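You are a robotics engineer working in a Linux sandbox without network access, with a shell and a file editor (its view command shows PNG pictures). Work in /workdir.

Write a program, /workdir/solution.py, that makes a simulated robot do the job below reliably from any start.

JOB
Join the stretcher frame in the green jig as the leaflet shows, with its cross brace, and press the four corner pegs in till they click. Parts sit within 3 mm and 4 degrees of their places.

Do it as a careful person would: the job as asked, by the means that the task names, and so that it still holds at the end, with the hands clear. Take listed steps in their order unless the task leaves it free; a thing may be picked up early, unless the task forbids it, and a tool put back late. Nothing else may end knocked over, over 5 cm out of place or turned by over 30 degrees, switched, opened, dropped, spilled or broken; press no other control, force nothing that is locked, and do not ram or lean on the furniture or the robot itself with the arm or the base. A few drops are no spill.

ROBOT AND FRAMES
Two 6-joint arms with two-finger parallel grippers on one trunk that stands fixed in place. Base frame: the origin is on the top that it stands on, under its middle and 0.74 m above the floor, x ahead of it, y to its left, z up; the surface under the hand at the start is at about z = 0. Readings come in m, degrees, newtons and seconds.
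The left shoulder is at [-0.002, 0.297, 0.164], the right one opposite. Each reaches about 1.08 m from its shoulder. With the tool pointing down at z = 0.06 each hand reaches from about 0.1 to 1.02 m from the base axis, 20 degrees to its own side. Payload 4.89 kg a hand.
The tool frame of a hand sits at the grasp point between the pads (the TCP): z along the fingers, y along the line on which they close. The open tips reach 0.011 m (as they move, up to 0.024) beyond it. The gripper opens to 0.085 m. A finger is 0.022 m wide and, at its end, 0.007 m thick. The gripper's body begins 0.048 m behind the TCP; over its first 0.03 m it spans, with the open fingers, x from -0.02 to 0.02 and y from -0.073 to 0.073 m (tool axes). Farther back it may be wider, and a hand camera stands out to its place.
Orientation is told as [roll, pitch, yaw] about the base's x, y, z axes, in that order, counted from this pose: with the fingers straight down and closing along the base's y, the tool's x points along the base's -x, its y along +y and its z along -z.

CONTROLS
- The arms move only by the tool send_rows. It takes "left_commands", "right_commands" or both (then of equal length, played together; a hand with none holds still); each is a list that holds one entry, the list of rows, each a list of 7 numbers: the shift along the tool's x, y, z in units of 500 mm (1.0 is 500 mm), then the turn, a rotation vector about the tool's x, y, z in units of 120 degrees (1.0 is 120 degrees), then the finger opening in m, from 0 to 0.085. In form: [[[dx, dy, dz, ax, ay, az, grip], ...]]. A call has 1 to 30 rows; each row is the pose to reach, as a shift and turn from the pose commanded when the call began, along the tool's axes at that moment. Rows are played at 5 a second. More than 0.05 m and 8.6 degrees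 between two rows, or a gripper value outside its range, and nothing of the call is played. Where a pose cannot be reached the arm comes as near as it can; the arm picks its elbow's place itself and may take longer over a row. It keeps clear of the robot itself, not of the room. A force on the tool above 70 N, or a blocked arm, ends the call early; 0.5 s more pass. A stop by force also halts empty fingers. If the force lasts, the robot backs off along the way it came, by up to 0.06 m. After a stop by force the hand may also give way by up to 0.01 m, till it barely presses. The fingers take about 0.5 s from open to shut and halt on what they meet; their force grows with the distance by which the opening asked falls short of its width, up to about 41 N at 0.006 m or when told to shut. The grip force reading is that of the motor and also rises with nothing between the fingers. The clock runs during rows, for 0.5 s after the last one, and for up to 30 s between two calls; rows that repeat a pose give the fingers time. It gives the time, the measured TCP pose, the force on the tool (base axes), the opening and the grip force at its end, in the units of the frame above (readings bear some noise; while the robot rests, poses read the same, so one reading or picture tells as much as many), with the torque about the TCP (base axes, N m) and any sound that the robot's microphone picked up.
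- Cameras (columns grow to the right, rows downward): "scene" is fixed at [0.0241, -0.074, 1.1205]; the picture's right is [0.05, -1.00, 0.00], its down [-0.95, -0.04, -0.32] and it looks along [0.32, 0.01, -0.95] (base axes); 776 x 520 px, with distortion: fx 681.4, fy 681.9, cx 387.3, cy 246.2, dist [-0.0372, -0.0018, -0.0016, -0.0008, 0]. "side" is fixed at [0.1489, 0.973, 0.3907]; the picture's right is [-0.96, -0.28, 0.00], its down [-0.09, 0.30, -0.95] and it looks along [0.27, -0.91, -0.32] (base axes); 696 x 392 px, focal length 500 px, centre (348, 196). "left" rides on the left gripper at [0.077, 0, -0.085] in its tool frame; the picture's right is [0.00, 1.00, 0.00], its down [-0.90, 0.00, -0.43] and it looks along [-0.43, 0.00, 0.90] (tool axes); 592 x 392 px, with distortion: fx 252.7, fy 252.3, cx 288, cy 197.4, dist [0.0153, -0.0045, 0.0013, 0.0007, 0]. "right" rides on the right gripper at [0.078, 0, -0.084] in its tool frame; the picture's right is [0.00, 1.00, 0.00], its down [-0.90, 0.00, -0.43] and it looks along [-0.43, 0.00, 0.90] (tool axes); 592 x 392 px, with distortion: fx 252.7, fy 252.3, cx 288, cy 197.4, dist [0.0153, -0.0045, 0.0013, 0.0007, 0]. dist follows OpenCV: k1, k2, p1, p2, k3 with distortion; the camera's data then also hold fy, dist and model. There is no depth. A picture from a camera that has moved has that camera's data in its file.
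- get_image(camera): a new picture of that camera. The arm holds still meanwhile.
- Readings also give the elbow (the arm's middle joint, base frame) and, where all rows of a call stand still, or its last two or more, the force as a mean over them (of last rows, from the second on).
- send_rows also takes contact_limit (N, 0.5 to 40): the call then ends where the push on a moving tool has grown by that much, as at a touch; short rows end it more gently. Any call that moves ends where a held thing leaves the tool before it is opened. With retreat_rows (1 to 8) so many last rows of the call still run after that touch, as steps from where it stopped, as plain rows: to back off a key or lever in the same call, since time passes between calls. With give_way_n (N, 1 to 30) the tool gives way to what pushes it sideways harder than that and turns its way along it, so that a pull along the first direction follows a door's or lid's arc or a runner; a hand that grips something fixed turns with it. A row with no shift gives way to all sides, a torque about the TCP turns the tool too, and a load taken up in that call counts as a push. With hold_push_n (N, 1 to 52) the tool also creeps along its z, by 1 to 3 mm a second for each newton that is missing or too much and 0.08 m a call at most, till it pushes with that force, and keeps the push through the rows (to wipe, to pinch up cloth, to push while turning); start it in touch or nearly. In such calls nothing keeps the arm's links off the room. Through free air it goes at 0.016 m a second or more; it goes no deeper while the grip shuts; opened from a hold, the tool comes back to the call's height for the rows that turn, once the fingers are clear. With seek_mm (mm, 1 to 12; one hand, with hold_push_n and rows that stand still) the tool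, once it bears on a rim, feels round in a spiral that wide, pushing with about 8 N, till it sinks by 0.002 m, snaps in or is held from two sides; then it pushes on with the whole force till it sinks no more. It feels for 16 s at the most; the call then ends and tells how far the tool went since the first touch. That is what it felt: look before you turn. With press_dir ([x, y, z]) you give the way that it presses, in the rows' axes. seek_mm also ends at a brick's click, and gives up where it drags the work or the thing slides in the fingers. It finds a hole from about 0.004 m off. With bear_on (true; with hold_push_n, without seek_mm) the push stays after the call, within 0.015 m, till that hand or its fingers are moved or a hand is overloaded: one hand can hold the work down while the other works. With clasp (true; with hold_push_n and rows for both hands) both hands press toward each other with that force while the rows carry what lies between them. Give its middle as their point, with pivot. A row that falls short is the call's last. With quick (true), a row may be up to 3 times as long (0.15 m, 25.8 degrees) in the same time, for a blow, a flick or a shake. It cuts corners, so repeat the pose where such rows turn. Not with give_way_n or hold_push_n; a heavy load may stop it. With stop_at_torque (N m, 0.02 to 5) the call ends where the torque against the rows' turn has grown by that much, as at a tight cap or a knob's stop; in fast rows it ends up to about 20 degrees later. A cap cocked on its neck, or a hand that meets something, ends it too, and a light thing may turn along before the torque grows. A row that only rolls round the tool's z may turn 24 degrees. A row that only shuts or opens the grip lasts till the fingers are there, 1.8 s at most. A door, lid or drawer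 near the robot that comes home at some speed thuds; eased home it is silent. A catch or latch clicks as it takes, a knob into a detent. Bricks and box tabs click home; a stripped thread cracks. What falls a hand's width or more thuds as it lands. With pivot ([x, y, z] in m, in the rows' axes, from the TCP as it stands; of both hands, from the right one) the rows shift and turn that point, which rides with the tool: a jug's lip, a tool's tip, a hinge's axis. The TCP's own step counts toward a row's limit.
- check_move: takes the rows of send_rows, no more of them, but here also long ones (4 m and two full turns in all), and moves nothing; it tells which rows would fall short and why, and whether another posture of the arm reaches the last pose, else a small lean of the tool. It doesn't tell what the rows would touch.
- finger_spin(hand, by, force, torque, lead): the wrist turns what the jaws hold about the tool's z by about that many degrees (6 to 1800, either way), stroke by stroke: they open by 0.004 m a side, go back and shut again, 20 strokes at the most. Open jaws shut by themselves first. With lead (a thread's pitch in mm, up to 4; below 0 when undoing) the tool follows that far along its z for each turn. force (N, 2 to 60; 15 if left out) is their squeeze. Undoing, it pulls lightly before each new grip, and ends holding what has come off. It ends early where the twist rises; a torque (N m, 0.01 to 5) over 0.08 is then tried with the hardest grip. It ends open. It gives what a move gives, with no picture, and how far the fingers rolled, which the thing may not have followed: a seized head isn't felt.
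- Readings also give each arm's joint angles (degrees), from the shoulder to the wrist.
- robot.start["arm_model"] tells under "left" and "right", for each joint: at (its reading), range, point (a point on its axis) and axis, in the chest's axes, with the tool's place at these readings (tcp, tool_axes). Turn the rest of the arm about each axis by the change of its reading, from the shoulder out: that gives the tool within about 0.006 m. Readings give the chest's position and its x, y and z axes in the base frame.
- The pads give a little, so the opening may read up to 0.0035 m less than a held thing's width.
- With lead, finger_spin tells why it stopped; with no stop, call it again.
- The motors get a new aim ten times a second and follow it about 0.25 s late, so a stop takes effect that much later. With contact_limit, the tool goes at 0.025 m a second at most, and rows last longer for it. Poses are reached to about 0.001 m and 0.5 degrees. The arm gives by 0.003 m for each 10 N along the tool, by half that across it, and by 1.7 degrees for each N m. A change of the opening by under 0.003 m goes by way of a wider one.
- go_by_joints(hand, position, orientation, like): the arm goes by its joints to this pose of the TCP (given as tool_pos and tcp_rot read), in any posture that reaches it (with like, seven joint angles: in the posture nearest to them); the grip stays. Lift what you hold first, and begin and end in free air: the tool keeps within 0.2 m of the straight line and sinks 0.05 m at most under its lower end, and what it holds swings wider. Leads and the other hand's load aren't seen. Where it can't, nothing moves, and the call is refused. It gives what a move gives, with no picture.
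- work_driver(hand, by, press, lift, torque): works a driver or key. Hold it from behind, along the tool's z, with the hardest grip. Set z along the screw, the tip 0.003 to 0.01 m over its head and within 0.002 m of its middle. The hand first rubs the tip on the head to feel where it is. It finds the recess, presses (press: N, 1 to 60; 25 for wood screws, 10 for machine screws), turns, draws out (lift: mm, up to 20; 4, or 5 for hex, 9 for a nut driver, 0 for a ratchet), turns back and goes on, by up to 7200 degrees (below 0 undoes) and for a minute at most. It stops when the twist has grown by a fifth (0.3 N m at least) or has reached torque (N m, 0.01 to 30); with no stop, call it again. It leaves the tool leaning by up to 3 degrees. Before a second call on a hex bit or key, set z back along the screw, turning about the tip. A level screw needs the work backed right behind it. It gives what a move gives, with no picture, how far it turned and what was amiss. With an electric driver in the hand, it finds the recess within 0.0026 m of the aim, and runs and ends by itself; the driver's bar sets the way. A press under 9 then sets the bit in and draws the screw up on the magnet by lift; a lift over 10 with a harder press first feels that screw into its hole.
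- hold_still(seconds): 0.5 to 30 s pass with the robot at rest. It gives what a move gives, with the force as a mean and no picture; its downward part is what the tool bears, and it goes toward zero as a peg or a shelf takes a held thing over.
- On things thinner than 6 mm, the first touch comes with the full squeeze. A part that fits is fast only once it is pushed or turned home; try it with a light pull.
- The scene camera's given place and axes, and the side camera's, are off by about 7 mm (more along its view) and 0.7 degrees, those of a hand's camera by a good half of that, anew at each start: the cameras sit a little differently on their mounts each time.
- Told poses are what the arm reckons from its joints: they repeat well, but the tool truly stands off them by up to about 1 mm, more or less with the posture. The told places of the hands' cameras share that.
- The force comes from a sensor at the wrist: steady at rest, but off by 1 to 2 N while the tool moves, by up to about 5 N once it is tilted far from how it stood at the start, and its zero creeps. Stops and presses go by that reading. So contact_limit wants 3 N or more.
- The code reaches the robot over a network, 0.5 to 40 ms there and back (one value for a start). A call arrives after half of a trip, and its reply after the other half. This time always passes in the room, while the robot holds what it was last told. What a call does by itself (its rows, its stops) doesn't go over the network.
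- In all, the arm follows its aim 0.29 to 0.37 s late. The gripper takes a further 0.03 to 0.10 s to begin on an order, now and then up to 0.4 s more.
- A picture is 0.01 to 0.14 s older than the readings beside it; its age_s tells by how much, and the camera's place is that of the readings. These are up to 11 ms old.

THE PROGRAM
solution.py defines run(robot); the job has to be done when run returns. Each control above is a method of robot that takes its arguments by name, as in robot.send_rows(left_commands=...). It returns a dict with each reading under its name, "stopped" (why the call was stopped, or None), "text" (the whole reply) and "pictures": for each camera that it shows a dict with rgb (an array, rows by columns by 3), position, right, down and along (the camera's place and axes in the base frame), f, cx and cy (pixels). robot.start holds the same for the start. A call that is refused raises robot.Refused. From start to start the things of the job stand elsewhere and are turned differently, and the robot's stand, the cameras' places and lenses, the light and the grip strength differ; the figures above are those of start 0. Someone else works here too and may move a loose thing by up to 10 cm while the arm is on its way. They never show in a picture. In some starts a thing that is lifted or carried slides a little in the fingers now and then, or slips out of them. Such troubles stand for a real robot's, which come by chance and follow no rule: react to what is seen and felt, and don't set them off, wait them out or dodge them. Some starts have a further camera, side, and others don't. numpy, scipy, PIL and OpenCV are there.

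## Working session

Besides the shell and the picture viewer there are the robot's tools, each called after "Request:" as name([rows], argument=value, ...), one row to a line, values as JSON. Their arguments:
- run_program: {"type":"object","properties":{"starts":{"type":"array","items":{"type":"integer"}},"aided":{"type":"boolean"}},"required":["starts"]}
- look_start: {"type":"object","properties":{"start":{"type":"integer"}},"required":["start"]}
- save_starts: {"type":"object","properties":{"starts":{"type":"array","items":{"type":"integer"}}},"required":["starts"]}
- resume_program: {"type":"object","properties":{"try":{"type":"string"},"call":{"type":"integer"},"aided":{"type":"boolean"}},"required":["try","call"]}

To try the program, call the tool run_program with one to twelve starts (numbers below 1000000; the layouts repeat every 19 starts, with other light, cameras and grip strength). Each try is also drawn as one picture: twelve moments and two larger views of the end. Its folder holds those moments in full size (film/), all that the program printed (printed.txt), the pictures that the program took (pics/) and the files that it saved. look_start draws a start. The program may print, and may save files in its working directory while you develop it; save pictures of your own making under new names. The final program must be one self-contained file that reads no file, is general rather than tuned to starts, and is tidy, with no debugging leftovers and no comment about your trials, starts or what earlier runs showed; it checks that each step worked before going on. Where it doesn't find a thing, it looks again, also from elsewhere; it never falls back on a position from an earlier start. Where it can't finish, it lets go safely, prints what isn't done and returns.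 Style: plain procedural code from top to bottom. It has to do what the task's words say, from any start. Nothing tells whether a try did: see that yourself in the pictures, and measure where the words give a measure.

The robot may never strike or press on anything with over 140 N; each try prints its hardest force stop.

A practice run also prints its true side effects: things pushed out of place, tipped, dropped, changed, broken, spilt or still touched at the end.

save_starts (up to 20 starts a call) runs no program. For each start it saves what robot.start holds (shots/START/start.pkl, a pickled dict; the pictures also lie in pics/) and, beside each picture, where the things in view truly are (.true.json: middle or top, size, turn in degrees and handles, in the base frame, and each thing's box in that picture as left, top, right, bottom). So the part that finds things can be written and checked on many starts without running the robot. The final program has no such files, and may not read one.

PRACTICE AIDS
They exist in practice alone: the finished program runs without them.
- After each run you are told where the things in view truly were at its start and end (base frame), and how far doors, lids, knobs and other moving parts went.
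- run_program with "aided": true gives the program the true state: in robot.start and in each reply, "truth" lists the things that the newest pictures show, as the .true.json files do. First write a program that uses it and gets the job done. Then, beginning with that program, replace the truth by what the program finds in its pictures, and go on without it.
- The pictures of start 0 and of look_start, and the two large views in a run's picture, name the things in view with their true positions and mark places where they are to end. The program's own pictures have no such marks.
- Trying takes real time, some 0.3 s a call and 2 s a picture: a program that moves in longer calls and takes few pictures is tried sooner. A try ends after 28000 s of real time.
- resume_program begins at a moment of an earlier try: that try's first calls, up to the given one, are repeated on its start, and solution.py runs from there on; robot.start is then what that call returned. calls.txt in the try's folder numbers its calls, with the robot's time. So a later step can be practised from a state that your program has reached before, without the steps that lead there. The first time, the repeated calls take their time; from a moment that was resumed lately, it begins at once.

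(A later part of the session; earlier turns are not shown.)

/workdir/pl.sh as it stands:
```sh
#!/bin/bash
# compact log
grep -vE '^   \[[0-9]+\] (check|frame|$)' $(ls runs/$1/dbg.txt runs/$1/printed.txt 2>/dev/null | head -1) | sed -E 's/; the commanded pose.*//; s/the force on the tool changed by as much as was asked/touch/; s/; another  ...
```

```bash
cd /workdir; ./pl.sh 028_start54 200 | grep -v "DISAGREES\|held\|lowered\|correction\|hover" | head -70
```

```text
== ck 0 t 604.2 cpu 0 pics 0 joined 4 loose 5 {}
 [619] drag short bar [0.4777 0.0005 0.0152] [-0.01 -0.0173 0. ] left [0.4728 0.0005 0.0574] [ 0.21 0. -0.98] cost 3.5
PLAY left 9 short by [0.015 0.2534] joints [37.3, 25.1, 0.0, 112.2, 146.9, 97.5, 36.6] other [ -8. -12. 104. 92. 90. 0.] 
 None
 [662] dragged [-0.0097 -0.0169 -0.015 ] [-0.6, 2.0, 6.9]
== ck 1 t 664.0 cpu 53 pics 2 joined 4 loose 5 {}
 [675] not confirmed short bar [ 0.468 -0.0164 0.0152] None 2
== ck 2 t 674.9 cpu 55 pics 4 joined 4 loose 4 {}
 [688] searched for short bar [ 0.468 -0.0164 0.0152] still missing
== ck 3 t 688.3 cpu 58 pics 8 joined 4 loose 4 {}
 [824] doubtful short bar [ 0.271 -0.2842 0.0403] [-0.05 0.98 0.18] 0.71
== ck 4 t 823.7 cpu 89 pics 29 joined 4 loose 5 {}
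 [836] not confirmed short bar [ 0.271 -0.2842 0.0403] None 29
== ck 5 t 836.2 cpu 91 pics 31 joined 4 loose 4 {}
 [856] doubtful short bar [ 0.259 -0.0336 0.0504] [ 0. -0.5 0.87] 0.62
 [856] searched for short bar [ 0.271 -0.2842 0.0403] found
== ck 6 t 855.5 cpu 96 pics 35 joined 4 loose 5 {}
 [865] not confirmed short bar [ 0.259 -0.0336 0.0504] None 35
== ck 7 t 864.6 cpu 97 pics 37 joined 4 loose 4 {}
 [878] searched for short bar [ 0.259 -0.0336 0.0504] still missing
== ck 8 t 878.5 cpu 100 pics 41 joined 4 loose 4 {}
 [1031] doubtful short bar [ 0.2637 -0.2845 0.046 ] [-0.03 0.96 -0.27] 0.72
== ck 9 t 1030.7 cpu 129 pics 62 joined 4 loose 5 {}
 [1051] not confirmed short bar [ 0.2637 -0.2845 0.046 ] None 62
== ck 10 t 1050.8 cpu 131 pics 64 joined 4 loose 4 {}
 [1084] searched for short bar [ 0.2637 -0.2845 0.046 ] still missing
== ck 11 t 1083.8 cpu 136 pics 68 joined 4 loose 4 {}
 [1128] doubtful short bar [ 0.562 -0.1033 0.0422] [-0.38 0.01 0.93] 0.62
== ck 12 t 1128.1 cpu 155 pics 75 joined 4 loose 5 {}
 [1154] not confirmed short bar [ 0.562 -0.1033 0.0422] None 75
== ck 13 t 1154.1 cpu 158 pics 77 joined 4 loose 4 {}
 [1168] searched for short bar [ 0.562 -0.1033 0.0422] still missing
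== ck 14 t 1168.1 cpu 162 pics 81 joined 4 loose 4 {}
 [1301] found short bar [ 0.2699 -0.2833 0.0426] [-0.06 -0.99 0.16] 0.76
== ck 15 t 1301.3 cpu 204 pics 102 joined 4 loose 5 {}
 [1321] not confirmed short bar [ 0.2699 -0.2833 0.0426] None 102
== ck 16 t 1321.3 cpu 206 pics 104 joined 4 loose 4 {}
 [1355] searched for short bar [ 0.2699 -0.2833 0.0426] still missing
== ck 17 t 1355.0 cpu 212 pics 108 joined 4 loose 4 {}
Setback: a short bar cannot be found.
== ck 18 t 1610.3 cpu 269 pics 143 joined 4 loose 4 {}
 [1626] jig 143 [0.2652 0.087 0.034 ] 7.1 [ 0.9 314. ]
== ck 19 t 1625.9 cpu 271 pics 145 joined 4 loose 4 {}
 [1713] doubtful short bar [ 0.2751 -0.0297 0.0495] [ 0.01 0.99 -0.15] 0.60
== ck 20 t 1713.3 cpu 293 pics 158 joined 4 loose 5 {}
 [1726] not confirmed short bar [ 0.2751 -0.0297 0.0495] None 158
== ck 21 t 1725.6 cpu 297 pics 160 joined 4 loose 4 {}
 [1754] searched for short bar [ 0.2751 -0.0297 0.0495] still missing
== ck 22 t 1753.5 cpu 304 pics 164 joined 4 loose 4 {}
Setback: a short bar cannot be found.
== ck 23 t 2003.5 cpu 359 pics 199 joined 4 loose 4 {}
 [2020] jig 199 [0.2651 0.0872 0.034 ] 7.1 [ 0.9 312. ]
== ck 24 t 2019.8 cpu 360 pics 201 joined 4 loose 4 {}
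Setback: a short bar cannot be found.
== ck 25 t 2267.2 cpu 412 pics 236 joined 4 loose 4 {}
 [2282] jig 236 [0.265 0.0871 0.034 ] 7.2 [ 0.89 315. ]
== ck 26 t 2282.3 cpu 413 pics 238 joined 4 loose 4 {}
Setback: a short bar cannot be found.
== ck 27 t 2519.4 cpu 456 pics 273 joined 4 loose 4 {}
 [2533] jig 273 [0.2651 0.0871 0.034 ] 7.2 [ 0.9 315. ]
== ck 28 t 2533.4 cpu 456 pics 275 joined 4 loose 4 {}
Setback: a short bar cannot be found.
== ck 29 t 2759.6 cpu 488 pics 310 joined 4 loose 4 {}
 [2774] jig 310 [0.265 0.0871 0.034 ] 7.2 [ 0.9 314. ]
real 2671 {'check_move': (331, 362), 'send_rows': (514, 1521), 'get_image': (312, 292), 'hold_still': (5, 12)} 04:18:35
cpu 488.423601865 pics 312
```

```bash
cd /workdir; ls; wc -l src/*; ls runs | tail -12
```

```text
an.sh
arm0.py
base.py
build.py
dbg_common.py
dev.py
ed.py
explore1.py
geo.py
lib.py
pfit.py
pics
pl.sh
runs
shots
solution.py
src
src_bak15
src_bak21
src_bak22
start0
t_cal.py
t_geo.py
t_geo2.py
t_moved.py
t_plan.py
t_room.py
t_scan.py
tk.py
tmp
truth.py
   288 src/p1_shapes.py
   303 src/p2_arms.py
   186 src/p3_pictures.py
   161 src/p4_room.py
   312 src/p5_parts.py
   244 src/p6_grasps.py
   211 src/p7_handling.py
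   291 src/p8_frame.py
  1996 total
022_start43
022_start47
022_start50
022_start54
022_start56
022_start6
023_start43
024_start43
025_start43
026_start43
027_start43
028_start54
```

```bash
cd /workdir; cat src/p1*.py src/p2*.py
```

```text
"""Joins the stretcher frame in its jig: long bars, cross brace, short bars, corner pegs.

Lengths are in metres and angles in degrees. A pose is a 4 x 4 matrix in the base frame,
unless it is said to be relative to something else. Parts are found by fitting the edges of
their shapes to the hand cameras' pictures.
"""
from itertools import chain, islice, product
from types import SimpleNamespace as Record

import cv2
import numpy as np
from scipy.spatial.transform import Rotation

HANDS = ("left", "right")
OTHER = {"left": "right", "right": "left"}


class Setback(Exception):
    """A step did not work out. It can be tried again after a new look."""


class NoWay(Setback):
    """An arm has no clear way to where it should go, and has not moved."""


# ---------------------------------------------------------------- poses

def pose(position=(0, 0, 0), rotation=np.eye(3)):
    matrix = np.eye(4)
    matrix[:3, :3], matrix[:3, 3] = rotation, position
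    return matrix


def shift(x=0.0, y=0.0, z=0.0):
    return pose((x, y, z))


def turn(axis, degrees):
    i, j = {"x": (1, 2), "y": (2, 0), "z": (0, 1)}[axis]
    matrix = np.eye(4)
    matrix[i, i] = matrix[j, j] = np.cos(np.radians(degrees))
    matrix[j, i] = np.sin(np.radians(degrees))
    matrix[i, j] = -matrix[j, i]
    return matrix


def from_twist(twist):
    return pose(twist[:3], Rotation.from_rotvec(twist[3:]).as_matrix())


def to_twist(matrix):
    return np.concatenate([matrix[:3, 3], Rotation.from_matrix(matrix[:3, :3]).as_rotvec()])


def inverse(matrix):
    return np.linalg.inv(matrix)


def apply(matrix, points):
    """The points moved by a pose, or by each of a stack of poses."""
    moved = np.asarray(points, float) @ np.swapaxes(matrix[..., :3, :3], -1, -2)
    return moved + (matrix[:3, 3] if matrix.ndim == 2 else matrix[..., None, :3, 3])


def dot(first, second):
    return np.einsum("...i,...i->...", first, second)


def length(vectors):
    return np.sqrt(dot(vectors, vectors))


def unit(vectors):
    return vectors / (length(vectors)[..., None] + 1e-12)


def heading(matrix):
    return np.degrees(np.arctan2(matrix[1, 0], matrix[0, 0]))


def apart(first, second):
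    """Distance and angle between two poses."""
    twist = to_twist(inverse(first) @ second)
    return length(twist[:3]), np.degrees(length(twist[3:]))


DOWN = turn("y", 180)


# ---------------------------------------------------------------- shapes
# A shape has boxes that fill it and edge samples: point, tangent, the normals of both faces, tone.

def box(x, y, z):
    """A box from its three ranges; a single number is a half width."""
    return np.transpose([sorted(r) if np.ndim(r) else (-r, r) for r in (x, y, z)])


def line_samples(start, end, face_a, face_b, spacing):
    start, end = np.array(start, float), np.array(end, float)
    count = max(1, round(length(end - start) / spacing))
    return [(start + (end - start) * (k + 0.6) / (count + 0.2), unit(end - start), face_a, face_b)
            for k in range(count)]


def prism_samples(profile, sides, spacing):
    """The convex edges of a counterclockwise (x, z) profile that is drawn out along y."""
    corners = np.array([(x, 0, z) for x, z in profile], float)
    runs = unit(np.roll(corners, -1, axis=0) - corners)
    faces = np.cross((0, 1, 0), runs)
    samples = []
    for k, corner in enumerate(corners):
        following = corners[(k + 1) % len(corners)]
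        for y, outward in zip(sides, (-1, 1)):
            samples += line_samples(corner + (0, y, 0), following + (0, y, 0),
                                    faces[k], (0, outward, 0), spacing)
        if runs[k - 1] @ faces[k] > 0:
            samples += line_samples(corner + (0, sides[0], 0), corner + (0, sides[1], 0),
                                    faces[k - 1], faces[k], spacing * 0.6)
    return samples


def box_samples(corners, spacing):
    (x0, y0, z0), (x1, y1, z1) = corners
    return prism_samples([(x0, z0), (x1, z0), (x1, z1), (x0, z1)], (y0, y1), spacing)


def radial(degrees):
    return np.array([np.cos(np.radians(degrees)), np.sin(np.radians(degrees)), 0.0])


def hole_samples(x, z, radius, up):
    return [((x, 0, z) + radius * radial(a), radial(a + 90), (0, 0, up), (0, 0, up))
            for a in range(0, 360, 45)]


def turned_samples(profile):
    """The convex edges of a (radius, z) profile, running upward, that is spun round z."""
    runs, samples = unit(np.diff(profile, axis=0)), []
    for angle, k in product(range(0, 360, 20), range(len(runs))):
        start, end = (radius * radial(angle) + (0, 0, z) for radius, z in profile[k:k + 2])
        below, face, left, right = (up * radial(angle + aside) - (0, 0, out) for (out, up), aside in
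                                    ((runs[k - 1], 0), (runs[k], 0), (runs[k], -10), (runs[k], 10)))
        if k and (end - start) @ below < 0:
            samples.append((start, radial(angle + 90), below, face))
        if end[2] > start[2]:
            samples += line_samples(start, end, left, right, 0.003)
    return samples


def cylinder_boxes(radius, low, high):
    return [box(*(radius * radial(a)[:2]), (low, high)) for a in (20, 45, 70)]


def surface_points(boxes, spacing):
    """Points that cover the faces of the boxes."""
    points = []
    for low, high in boxes:
        ticks = [np.linspace(a, b, int((b - a) / spacing) + 2) for a, b in zip(low, high)]
        grid = np.stack(np.meshgrid(*ticks), axis=-1).reshape(-1, 3)
        points.append(grid[(np.isclose(grid, low) | np.isclose(grid, high)).any(axis=1)])
    return np.concatenate(points)


def outline(samples, tone):
    """The samples, to be used only on the outline: that mix of red, green and blue is higher inside."""
    return [(*sample, tone) for sample in samples]


def make_shape(name, boxes, samples):
    boxes = np.array(boxes)
    bounds = np.array([boxes[:, 0].min(axis=0), boxes[:, 1].max(axis=0)])
    samples = np.array([(*sample, (0, 0, 0))[:5] for sample in samples], float)
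    return Record(name=name, boxes=boxes, bounds=bounds, samples=samples, surface=surface_points(boxes, 0.008))


def bar_shape(name, half_length, half_width, lap_side, notch=0.0, hole=0.0):
    """A bar along x whose ends are cut to half its thickness on the side lap_side (+1: top)."""
    shoulder, h = half_length - LAP, BAR_HEIGHT / 2
    steps = [(half_length, 0), (shoulder, 0), (shoulder, h)]
    if notch:
        steps += [(notch, h), (notch, 0)]
    profile = [(half_length, -h)] + steps + [(-x, z) for x, z in steps[::-1]] + [(-half_length, -h)]
    profile = [(x, z * lap_side) for x, z in profile[::lap_side]]
    samples, dense = (prism_samples(profile, (-half_width, half_width), spacing) for spacing in (0.011, 0.005))
    boxes, holes = [box(half_length, half_width, (-h * lap_side, 0))], []
    for end in (-1, 1):
        inner = notch if notch else -shoulder
        boxes.append(box((end * inner, end * shoulder), half_width, h))
        for z, up in ((0, lap_side), (-h * lap_side, -lap_side)) if hole else ():
            holes += hole_samples(end * (half_length - half_width), z, hole, up)
    shape = make_shape(name, boxes, samples + holes)
    shape.close_up = make_shape(name, boxes, dense + holes)
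    return shape


BAR_HEIGHT, LAP = 0.018, 0.0325
CORNER_X, CORNER_Y = 0.111, 0.0855
LONG_BAR = bar_shape("long bar", 0.127, 0.016, 1, notch=0.0117, hole=0.0042)
SHORT_BAR = bar_shape("short bar", 0.1015, 0.016, -1, hole=0.0045)
BRACE = bar_shape("cross brace", 0.1015, 0.011, -1)

# The peg's origin is under its head, and its z points from the shaft to the head. It lies either
# level on its head or at a slope on rim and tip.
HEAD_RADIUS, HEAD_HEIGHT, SHAFT_RADIUS, SHAFT_LENGTH, PEG_SLOPE = 0.008, 0.011, 0.004, 0.016, 17.5
PEG_PROFILE = np.array([(0, -15.9), (1.6, -15.9), (3.2, -14.4), (3.75, -12.3), (3.75, 0), (7.7, 0), (7.7, 10.8), (0, 10.8)]) / 1000
PEG = make_shape("peg", cylinder_boxes(0.0077, 0, 0.0108) + cylinder_boxes(0.0037, -0.013, 0) + [box(0.001, 0.001, (-0.0159, 0))],
                 outline(turned_samples(PEG_PROFILE), (1, -1.6, 0)))
PEG.surface, PEG.close_up = PEG.samples[:, 0], PEG

# The origins of jig and board are in the middle of their top faces.
BOARD_HEIGHT, PLATE_HEIGHT, BLOCK_HEIGHT = 0.014, 0.020, 0.0075
PLATE = box(0.1492, 0.1244, (-PLATE_HEIGHT, 0))
BLOCKS = [box((sx * x0, sx * x1), (sy * y0, sy * y1), (0, BLOCK_HEIGHT))
          for sx, sy in product((-1, 1), repeat=2)
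          for x0, x1, y0, y1 in ((0.0681, 0.0901, 0.1021, 0.1151), (0.0681, 0.0901, 0.0564, 0.0689),
                                 (0.1278, 0.1406, 0.0739, 0.0971))]
JIG = make_shape("jig", [PLATE] + BLOCKS, outline(box_samples(PLATE, 0.02), (-1, 1, 0))
                 + outline([s for block in BLOCKS for s in box_samples(block, 0.01)], (1, -1.5, 0)))
SLAB, RACK = box(0.155, 0.4, (-BOARD_HEIGHT, 0)), box(0.1015, (-0.3747, -0.3487), (0, 0.018))
BOARD = make_shape("board", [SLAB, RACK], outline(box_samples(SLAB, 0.02), (-1, 0, 1)) + box_samples(RACK, 0.02))

# The leaflet's origin is in the middle of its lower edge, and its z runs up the leaning sheet.
SHEET, LEAFLET_LEAN = box((0, 0.003), 0.21, (0, 0.3)), 30.0
LEAFLET = make_shape("leaflet", [SHEET], outline(box_samples(SHEET, 0.02), (0, 0, 1)))


WIDE_OPEN = 0.085


def fingertip_reach(opening):
    """How far the fingertips stand beyond the TCP; they swing on links as they open."""
    return 0.024 - 0.0572 + np.sqrt(0.0572 ** 2 - (opening / 2 - 0.006) ** 2)


def gripper_boxes(opening):
    """The fingers, their links and the gripper's body, in the tool's frame."""
    half, tip = opening / 2, fingertip_reach(opening)
    boxes = [box(0.021, 0.04, (-0.08, -0.048))]
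    for side in (-1, 1):
        boxes += [box(half_x, (side * half, side * (half + thickness)), (tip - 0.04, tip - back))
                  for half_x, thickness, back in ((0.011, 0.0075, 0), (0.0075, 0.0145, 0.006), (0.008, 0.021, 0.014))]
        boxes += [box(0.02, (side * half * 0.6, side * (half + 0.032)), (tip - 0.06, tip - 0.036)),
                  box(0.02, (side * 0.01, side * (0.062 + half * 0.26)), (-0.09, tip - 0.055))]
    return np.array(boxes)


WRIST_AND_CAMERA = np.array([box(0.038, 0.038, (-0.16, -0.095)), box((0.03, 0.102), 0.022, (-0.122, -0.078))])


def box_distance(points, boxes):
    """Signed distance from each point to the nearest box."""
    nearest, columns = np.inf, np.moveaxis(points, -1, 0).copy()
    for low, high in boxes:
        beyond = np.array([np.maximum(a - column, column - b) for column, a, b in zip(columns, low, high)])
        outside = np.sqrt(np.sum(np.maximum(beyond, 0) ** 2, axis=0))
        nearest = np.minimum(nearest, outside + np.minimum(beyond.max(axis=0), 0))
    return nearest


def rays_hit(points, target, boxes, behind=False):
    """Whether a box lies between each point and the target or, with behind, anywhere on that line."""
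    starts, rays = points.T[:, None].copy(), (target - points).T[:, None].copy() + 1e-12
    first = (boxes[:, 0].T[..., None] + 0.0002 - starts) / rays
    second = (boxes[:, 1].T[..., None] - 0.0002 - starts) / rays
    enter, leave = np.minimum(first, second).max(axis=0), np.maximum(first, second).min(axis=0)
    return ((enter < leave) & (enter < 1) & (behind | (leave > 0))).any(axis=0)


def thing(shape, place):
    return Record(shape=shape, pose=place, tries=0)


def known_things(world, leave_out=None):
    """Everything that is known to lie on the table."""
    things = [world.board, world.jig, *world.joined, *world.loose]
    return [item for item in things if item is not leave_out]


def distance_to_things(points, things):
    """Distance from each point to the nearest of the things or to the table."""
    nearest = points[..., 2].copy()
    for item in things:
        local = apply(inverse(item.pose), points)
        near = box_distance(local, item.shape.bounds[None]) < nearest
        nearest[near] = np.minimum(nearest[near], box_distance(local[near], item.shape.boxes))
    return nearest


# ---------------------------------------------------------------- the arms
# A posture is six joint angles: pan, shoulder, elbow and three of the wrist. The right arm is
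# the mirror image of the left one.

ARM_BASE = np.array([0.06, 0.42, 0.1638])
UPPER_ARM, FOREARM, WRIST_OFFSET, WRIST_LINK, TOOL_LENGTH = 0.425, 0.392, 0.134, 0.1, 0.242
JOINT_LOW = np.array([-165, -90, 12, -62, 22, -170])
JOINT_HIGH = np.array([165, 105, 156, 268, 158, 170])
MIRROR = {"left": np.eye(4), "right": np.diag([1.0, -1.0, 1.0, 1.0])}
UP = np.array([0.0, 0.0, 1.0])
RESTING = np.array([-8.0, -12.0, 104.0, 92.0, 90.0, 0.0])
FOLDED = np.array([98.0, 2.0, 22.0, 24.0, 90.0, 0.0])
TRAVEL_HEIGHT = 0.068
POST_FOOT = np.array([box((-0.13, 0.071), 0.029, (0, 0.11)), box(0.042, 0.051, (0, 0.055))])


def pan_axes(pan):
    """The level directions in which the arm reaches and in which its shoulder stands out."""
    sine, cosine, zero = np.sin(pan), np.cos(pan), np.zeros_like(pan)
    return np.stack([cosine, -sine, zero], axis=-1), np.stack([-sine, -cosine, zero], axis=-1)


def arm_links(hand, postures):
    """For each posture: the tool's pose, and the links as (start, end, radius)."""
    pan, shoulder, elbow, bend, twist, roll = np.radians(np.atleast_2d(postures)).T[:, :, None]
    out, side = pan_axes(pan[:, 0])
    lean = shoulder + elbow - bend
    base = np.broadcast_to(ARM_BASE, out.shape)
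    knee = base + UPPER_ARM * (np.sin(shoulder) * out + np.cos(shoulder) * UP)
    wrist = knee + FOREARM * (np.sin(shoulder + elbow) * out + np.cos(shoulder + elbow) * UP)
    link = np.cos(lean) * out - np.sin(lean) * UP
    z = np.cos(twist) * side - np.sin(twist) * (np.cos(lean) * UP + np.sin(lean) * out)
    x = np.sin(roll) * np.cross(z, link) - np.cos(roll) * link
    bend_point = wrist + WRIST_OFFSET * side
    twist_point = bend_point + WRIST_LINK * link
    tool = np.tile(np.eye(4), (len(out), 1, 1))
    tool[:, :3] = np.stack([x, np.cross(z, x), z, twist_point + TOOL_LENGTH * z], axis=-1)
    links = [(base - 0.13 * UP, base + 0.02 * UP, 0.08), (base, base + 0.145 * side, 0.062),
             (base + 0.138 * side, knee + 0.138 * side, 0.052),
             (knee + 0.015 * side, knee + 0.145 * side, 0.062),
             (knee + 0.007 * side, wrist + 0.007 * side, 0.046), (wrist - 0.008 * side, bend_point, 0.047),
             (bend_point - 0.015 * link, twist_point, 0.045),
             (twist_point - 0.015 * z, twist_point + 0.15 * z, 0.042)]
    flip = np.diag(MIRROR[hand])[:3]
    return MIRROR[hand] @ tool @ MIRROR[hand], [(a * flip, b * flip, radius) for a, b, radius in links]


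def postures_for(hand, tools):
    """The elbow-up posture for each pose of the tool; NaN where there is none within the limits."""
    tools = MIRROR[hand] @ np.reshape(tools, (-1, 4, 4)) @ MIRROR[hand]
    x, z = tools[:, :3, 0], tools[:, :3, 2]
    reach = tools[:, :3, 3] - TOOL_LENGTH * z - ARM_BASE
    with np.errstate(invalid="ignore"):
        pan = np.arctan2(-reach[:, 1], reach[:, 0]) - np.arcsin(WRIST_OFFSET / length(reach[:, :2]))
        out, side = pan_axes(pan)
        lean = np.arctan2(-dot(z, out), -z[:, 2])
        link = np.cos(lean)[:, None] * out - np.sin(lean)[:, None] * UP
        wrist = reach - WRIST_LINK * link
        far, high = dot(wrist, out), wrist[:, 2]
        elbow = np.arccos((far ** 2 + high ** 2 - UPPER_ARM ** 2 - FOREARM ** 2) / (2 * UPPER_ARM * FOREARM))
        shoulder = np.arctan2(far, high) - np.arctan2(FOREARM * np.sin(elbow), UPPER_ARM + FOREARM * np.cos(elbow))
        twist = np.arccos(dot(z, side))
        roll = np.arctan2(np.sum(x * np.cross(z, link), axis=1), -dot(x, link))
    return np.degrees(np.stack([pan, shoulder, elbow, shoulder + elbow - lean, twist, roll], axis=1))


def arm_spheres(hand, postures, opening):
    """Spheres that cover the arm and its gripper: centres, radii and the number of each one's link."""
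    tools, links = arm_links(hand, postures)
    centres, radii, numbers = [], [], []
    for number, (start, end, radius) in enumerate(links):
        count = int(length(end[0] - start[0]) / 0.045) + 2
        centres.append(start[:, None] + (end - start)[:, None] * np.linspace(0, 1, count)[:, None])
        radii += [radius] * count
        numbers += [number] * count
    half, tip = opening / 2, fingertip_reach(opening)
    gripper = [(0, 0, -0.068, 0.028), (0.045, 0, -0.11, 0.022), (0.083, 0, -0.098, 0.024)]
    for side in (-1, 1):
        gripper += [(0, side * (half + 0.004), tip - 0.010, 0.013), (0, side * (half + 0.008), tip - 0.03, 0.016),
                    (0, side * (half * 0.6 + 0.026), -0.05, 0.025)]
    centres.append(apply(tools, np.array(gripper)[:, :3]))
    radii += [sphere[3] for sphere in gripper]
    numbers += [len(links)] * len(gripper)
    return np.concatenate(centres, axis=1), np.array(radii), np.array(numbers)


def sphere_gaps(centres, radii, other_centres, other_radii):
    squares = (dot(centres, centres)[..., :, None] + dot(other_centres, other_centres)[..., None, :]
               - 2 * centres @ np.swapaxes(other_centres, -1, -2))
    return (np.sqrt(np.maximum(squares, 0)) - radii[:, None] - other_radii).min(axis=(-1, -2))


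def distance_to_room(world, points):
    """Distance from each point to the walls, the leaflet and the post between the arms."""
    walls = np.minimum(points[..., 1] - world.right_wall, world.far_wall - points[..., 0])
    leaflet = box_distance(apply(inverse(world.leaflet.pose), points), (SHEET + [(0, 0, 0), (0.2, 0, 0)])[None])
    foot = box_distance(points, POST_FOOT)
    pole = box_distance(apply(turn("y", 15), points), box((-0.07, 0.04), 0.03, (0, 1.2))[None])
    return np.minimum(np.minimum(walls, leaflet), np.minimum(foot, pole - np.clip(points[..., 2] * 0.1, 0, 0.035)))


def load_spheres(load, tools):
    """Spheres round a part whose pose is given in the tool's frame."""
    along = np.linspace(-1, 1, 9) * (load.shape.bounds[1, 0] - 0.008) if load.shape is not PEG else [0]
    return apply(tools @ load.pose, [(x, 0, 0) for x in along]), np.full(len(along), 0.018)


def spare_room(world, hand, postures, other_posture=None, load=None, meeting=False, opening=0.06):
    """For each posture, by how much the arm stays clear of the room and the robot beyond the margins.

    The things on the table are left to finger_room, and so is the other gripper when the hands meet.
    """
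    postures, other, load = np.atleast_2d(postures), OTHER[hand], load or world.held[hand]
    valid = ~np.isnan(postures).any(axis=1)
    postures = np.where(valid[:, None], postures, RESTING)
    other_posture = posture(world, other) if other_posture is None else other_posture
    centres, radii, numbers = arm_spheres(hand, postures, opening)
    others, other_radii, other_numbers = arm_spheres(other, other_posture, 0.06)

    def links(first, last):
        chosen = (numbers >= first) & (numbers <= last)
        return centres[:, chosen], radii[chosen]

    other_arm = (others[:, other_numbers < 8], other_radii[other_numbers < 8]) if meeting else (others, other_radii)
    gaps = [(distance_to_room(world, links(2, 8)[0]) - links(2, 8)[1]).min(axis=1) - world.room_margin,
            (links(2, 7)[0][..., 2] - links(2, 7)[1]).min(axis=1) - 0.03,
            sphere_gaps(*links(6, 8), *links(0, 2)) - 0.02,
            sphere_gaps(*links(8, 8), *links(4, 4)) - 0.02,
            sphere_gaps(*links(0, 7), others, other_radii) - 0.035,
            sphere_gaps(*links(8, 8), *other_arm) - 0.02,
            np.minimum(postures - JOINT_LOW, JOINT_HIGH - postures).min(axis=1) * 0.004]
    if load:
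        spheres = load_spheres(load, arm_links(hand, postures)[0])
        gaps += [(distance_to_room(world, spheres[0]) - spheres[1]).min(axis=1),
                 sphere_gaps(*spheres, *links(0, 4)) - 0.005, sphere_gaps(*spheres, *other_arm) - 0.005]
    if world.held[other] and not meeting:
        gaps.append(sphere_gaps(centres, radii, *load_spheres(world.held[other], arm_links(other, other_posture)[0])) - 0.01)
    return np.where(valid, np.min(gaps, axis=0), -1.0)


def travel_room(world, hand, postures, other_posture=None):
    """Like spare_room, with the whole arm and its load kept above the things on the table."""
    centres, radii, numbers = arm_spheres(hand, postures, finger_gap(world, hand))
    gaps = [spare_room(world, hand, postures, other_posture),
            (centres[:, numbers >= 2, 2] - radii[numbers >= 2]).min(axis=1) - TRAVEL_HEIGHT]
    if world.held[hand]:
        centres, radii = load_spheres(world.held[hand], arm_links(hand, postures)[0])
        gaps += [(centres[..., 2] - radii).min(axis=1) - TRAVEL_HEIGHT + 0.002,
                 (distance_to_room(world, centres) - radii).min(axis=1) - 0.02]
    return np.min(gaps, axis=0)


# ---------------------------------------------------------------- moving

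def tool_pose(world, hand):
    rotation = Rotation.from_euler("xyz", world.readings[hand + "_tcp_rot"], degrees=True).as_matrix()
    return pose(world.readings[hand + "_tool_pos"], rotation) @ DOWN


def posture(world, hand):
    return postures_for(hand, tool_pose(world, hand))[0]


def finger_gap(world, hand):
    return world.readings[hand + "_finger_gap"]


def as_rows(world, hand, start, tools):
    """The command that leads through the poses. Its turns run on past half a turn without a jump."""
    rows, turned = [], np.zeros(3)
    for tool in tools:
        moved, short_way = np.split(to_twist(inverse(start) @ tool), 2)
        turned = min(short_way, short_way - 2 * np.pi * unit(short_way), key=lambda way: length(way - turned))
        rows.append([*(moved / 0.5).tolist(), *(np.degrees(turned) / 120).tolist(), world.opening[hand]])
    return {hand + "_commands": [rows]}


def play(world, hand, tools, **options):
    """Moves the tool through the poses and lets it settle. Tells whether it was stopped."""
    start, goal, tools = tool_pose(world, hand), tools[-1], list(tools) + [tools[-1]] * 2
    while tools:
        count = len(tools) if len(tools) <= 20 else 18
        world.readings = world.robot.send_rows(**as_rows(world, hand, start, tools[:count]), **options)
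        world.heard += str(world.readings.get("heard", ""))
        start, tools = tools[count - 1], tools[count:]
        if "out of reach" in world.readings["text"]:
            world.refused[hand].append(postures_for(hand, goal)[0])
            raise Setback("the %s arm fell short" % hand)
        if world.readings["stopped"]:
            return True
    return False


def robot_agrees(world, hand, tools, then):
    """Whether the robot's own check finds that the tool can pass through the poses, and then go on to one or two more."""
    some = [tools[k] for k in np.unique(np.linspace(0, len(tools) - 1, 30 - 5 * len(then)).round().astype(int))]
    for goal in then:
        some += [some[-1] @ from_twist(to_twist(inverse(some[-1]) @ goal) * k / 5) for k in range(1, 6)]
    try:
        reply = world.robot.check_move(**as_rows(world, hand, tool_pose(world, hand), some))
    except world.robot.Refused:
        return True
    return "would fall short" not in reply["text"]


def poses_between(start, goal, step=0.044):
    distance, angle = apart(start, goal)
    count = int(max(distance / step, angle / 7.7)) + 1
    twist = to_twist(inverse(start) @ goal)
    return [start @ from_twist(twist * k / count) for k in range(1, count + 1)]


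def move_straight(world, hand, goal, step=0.04, **options):
    return play(world, hand, poses_between(tool_pose(world, hand), goal, step), **options)


def move_exactly(world, hand, goal):
    """A short straight move, corrected till the readings agree with the goal."""
    for _ in range(3):
        distance, angle = apart(tool_pose(world, hand), goal)
        if distance < 0.00025 and angle < 0.12:
            break
        if move_straight(world, hand, goal, step=0.02):
            raise Setback("a short move was stopped")


def set_opening(world, hand, opening):
    world.opening[hand] = float(opening)
    play(world, hand, [tool_pose(world, hand)])


def postures_along(waypoints):
    legs = [np.linspace(a, b, int(np.abs(b - a).max() / 2.5) + 2)[1:] for a, b in zip(waypoints, waypoints[1:])]
    return np.concatenate([waypoints[:1]] + legs)


def possible_routes(world, hand, start, goal):
    """The straight way between two postures, then ever wider detours."""
    yield np.array([start, goal])
    generator = np.random.default_rng(0)
    for spread, stops, by_way_of_rest in ((6, 1, 0), (15, 1, 0), (15, 2, 0), (30, 1, 0), (30, 2, 0), (15, 1, 1),
                                          (15, 3, 1), (45, 2, 0), (30, 3, 1), (45, 3, 0)):
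        detours = generator.normal(0, spread, (80, stops + 2, 6)) * (1, 0.6, 1, 1, 0.4, 0.4)
        detours[:, :, 3] += detours[:, :, 1] + detours[:, :, 2] - 0.6 * detours[:, :, 3]
        detours[:, [0, -1]] = 0
        nearness = 1 - np.abs(np.linspace(-1, 1, stops + 2))
        group = np.linspace(start, goal, stops + 2) + detours + by_way_of_rest * np.outer(nearness, RESTING - (start + goal) / 2)
        clear = (travel_room(world, hand, group[:, 1:-1].reshape(-1, 6)) > 0).reshape(len(group), -1).all(axis=1)
        yield from sorted(group[clear], key=lambda route: length(np.diff(route, axis=0)).sum())[:25]


def find_route(world, hand, goal, then=()):
    """Postures that lead to the goal posture clear of everything, or None."""
    start, refusals = posture(world, hand), 0
    at_ends = travel_room(world, hand, np.array([start, goal])) - 0.002
    for route in possible_routes(world, hand, start, goal):
        postures = postures_along(route)
        from_ends = np.abs(postures[:, None] - route[[0, -1]]).max(axis=2)
        needed = np.minimum(at_ends + from_ends * 0.0002, 0.012 * refusals - 0.002).min(axis=1)
        if refusals < 3 and (travel_room(world, hand, postures) >= needed).all():
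            if robot_agrees(world, hand, arm_links(hand, postures)[0], then):
                return postures
            refusals += 1
    return None


def follow_route(world, hand, postures):
    tools = arm_links(hand, postures)[0]
    kept = [tool_pose(world, hand)]
    for here, ahead in zip(tools, tools[1:]):
        distance, angle = apart(kept[-1], ahead)
        if distance > 0.043 or angle > 7.6:
            kept += poses_between(kept[-1], here)
    if play(world, hand, kept[1:] + poses_between(kept[-1], tools[-1])):
        world.room_margin += 0.01 * ("blocked" in world.readings["stopped"])
        raise Setback("the %s arm was stopped: %s" % (hand, world.readings["stopped"]))
    if apart(tool_pose(world, hand), tools[-1])[0] > 0.002:
        move_straight(world, hand, tools[-1])


def go_to_posture(world, hand, goal):
    route = find_route(world, hand, goal)
    if route is None:
        raise NoWay("there is no clear way for the %s arm" % hand)
    follow_route(world, hand, route)


def travel(world, hand, tool, then=()):
    """Takes the tool to a pose, after moving the other arm aside if it is in the way there or then."""
    postures, opening = postures_for(hand, [tool, *then]), world.held[hand].width if world.held[hand] else world.opening[hand]
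    choices = [(aside, spare_room(world, hand, postures, aside, opening=min(opening, 0.06)).min())
               for aside in (None, RESTING, FOLDED)]
    enough = max(min(max(room for _, room in choices) - 0.001, 0.008), -0.01)
    for aside in [aside for aside, room in choices if room >= enough]:
        if aside is not None:
            go_to_posture(world, OTHER[hand], aside)
        route = find_route(world, hand, postures[0], then)
        if route is not None:
            return follow_route(world, hand, route)
    world.refused[hand].append(postures[-1])
    raise NoWay("there is no clear way for the %s arm" % hand)
```

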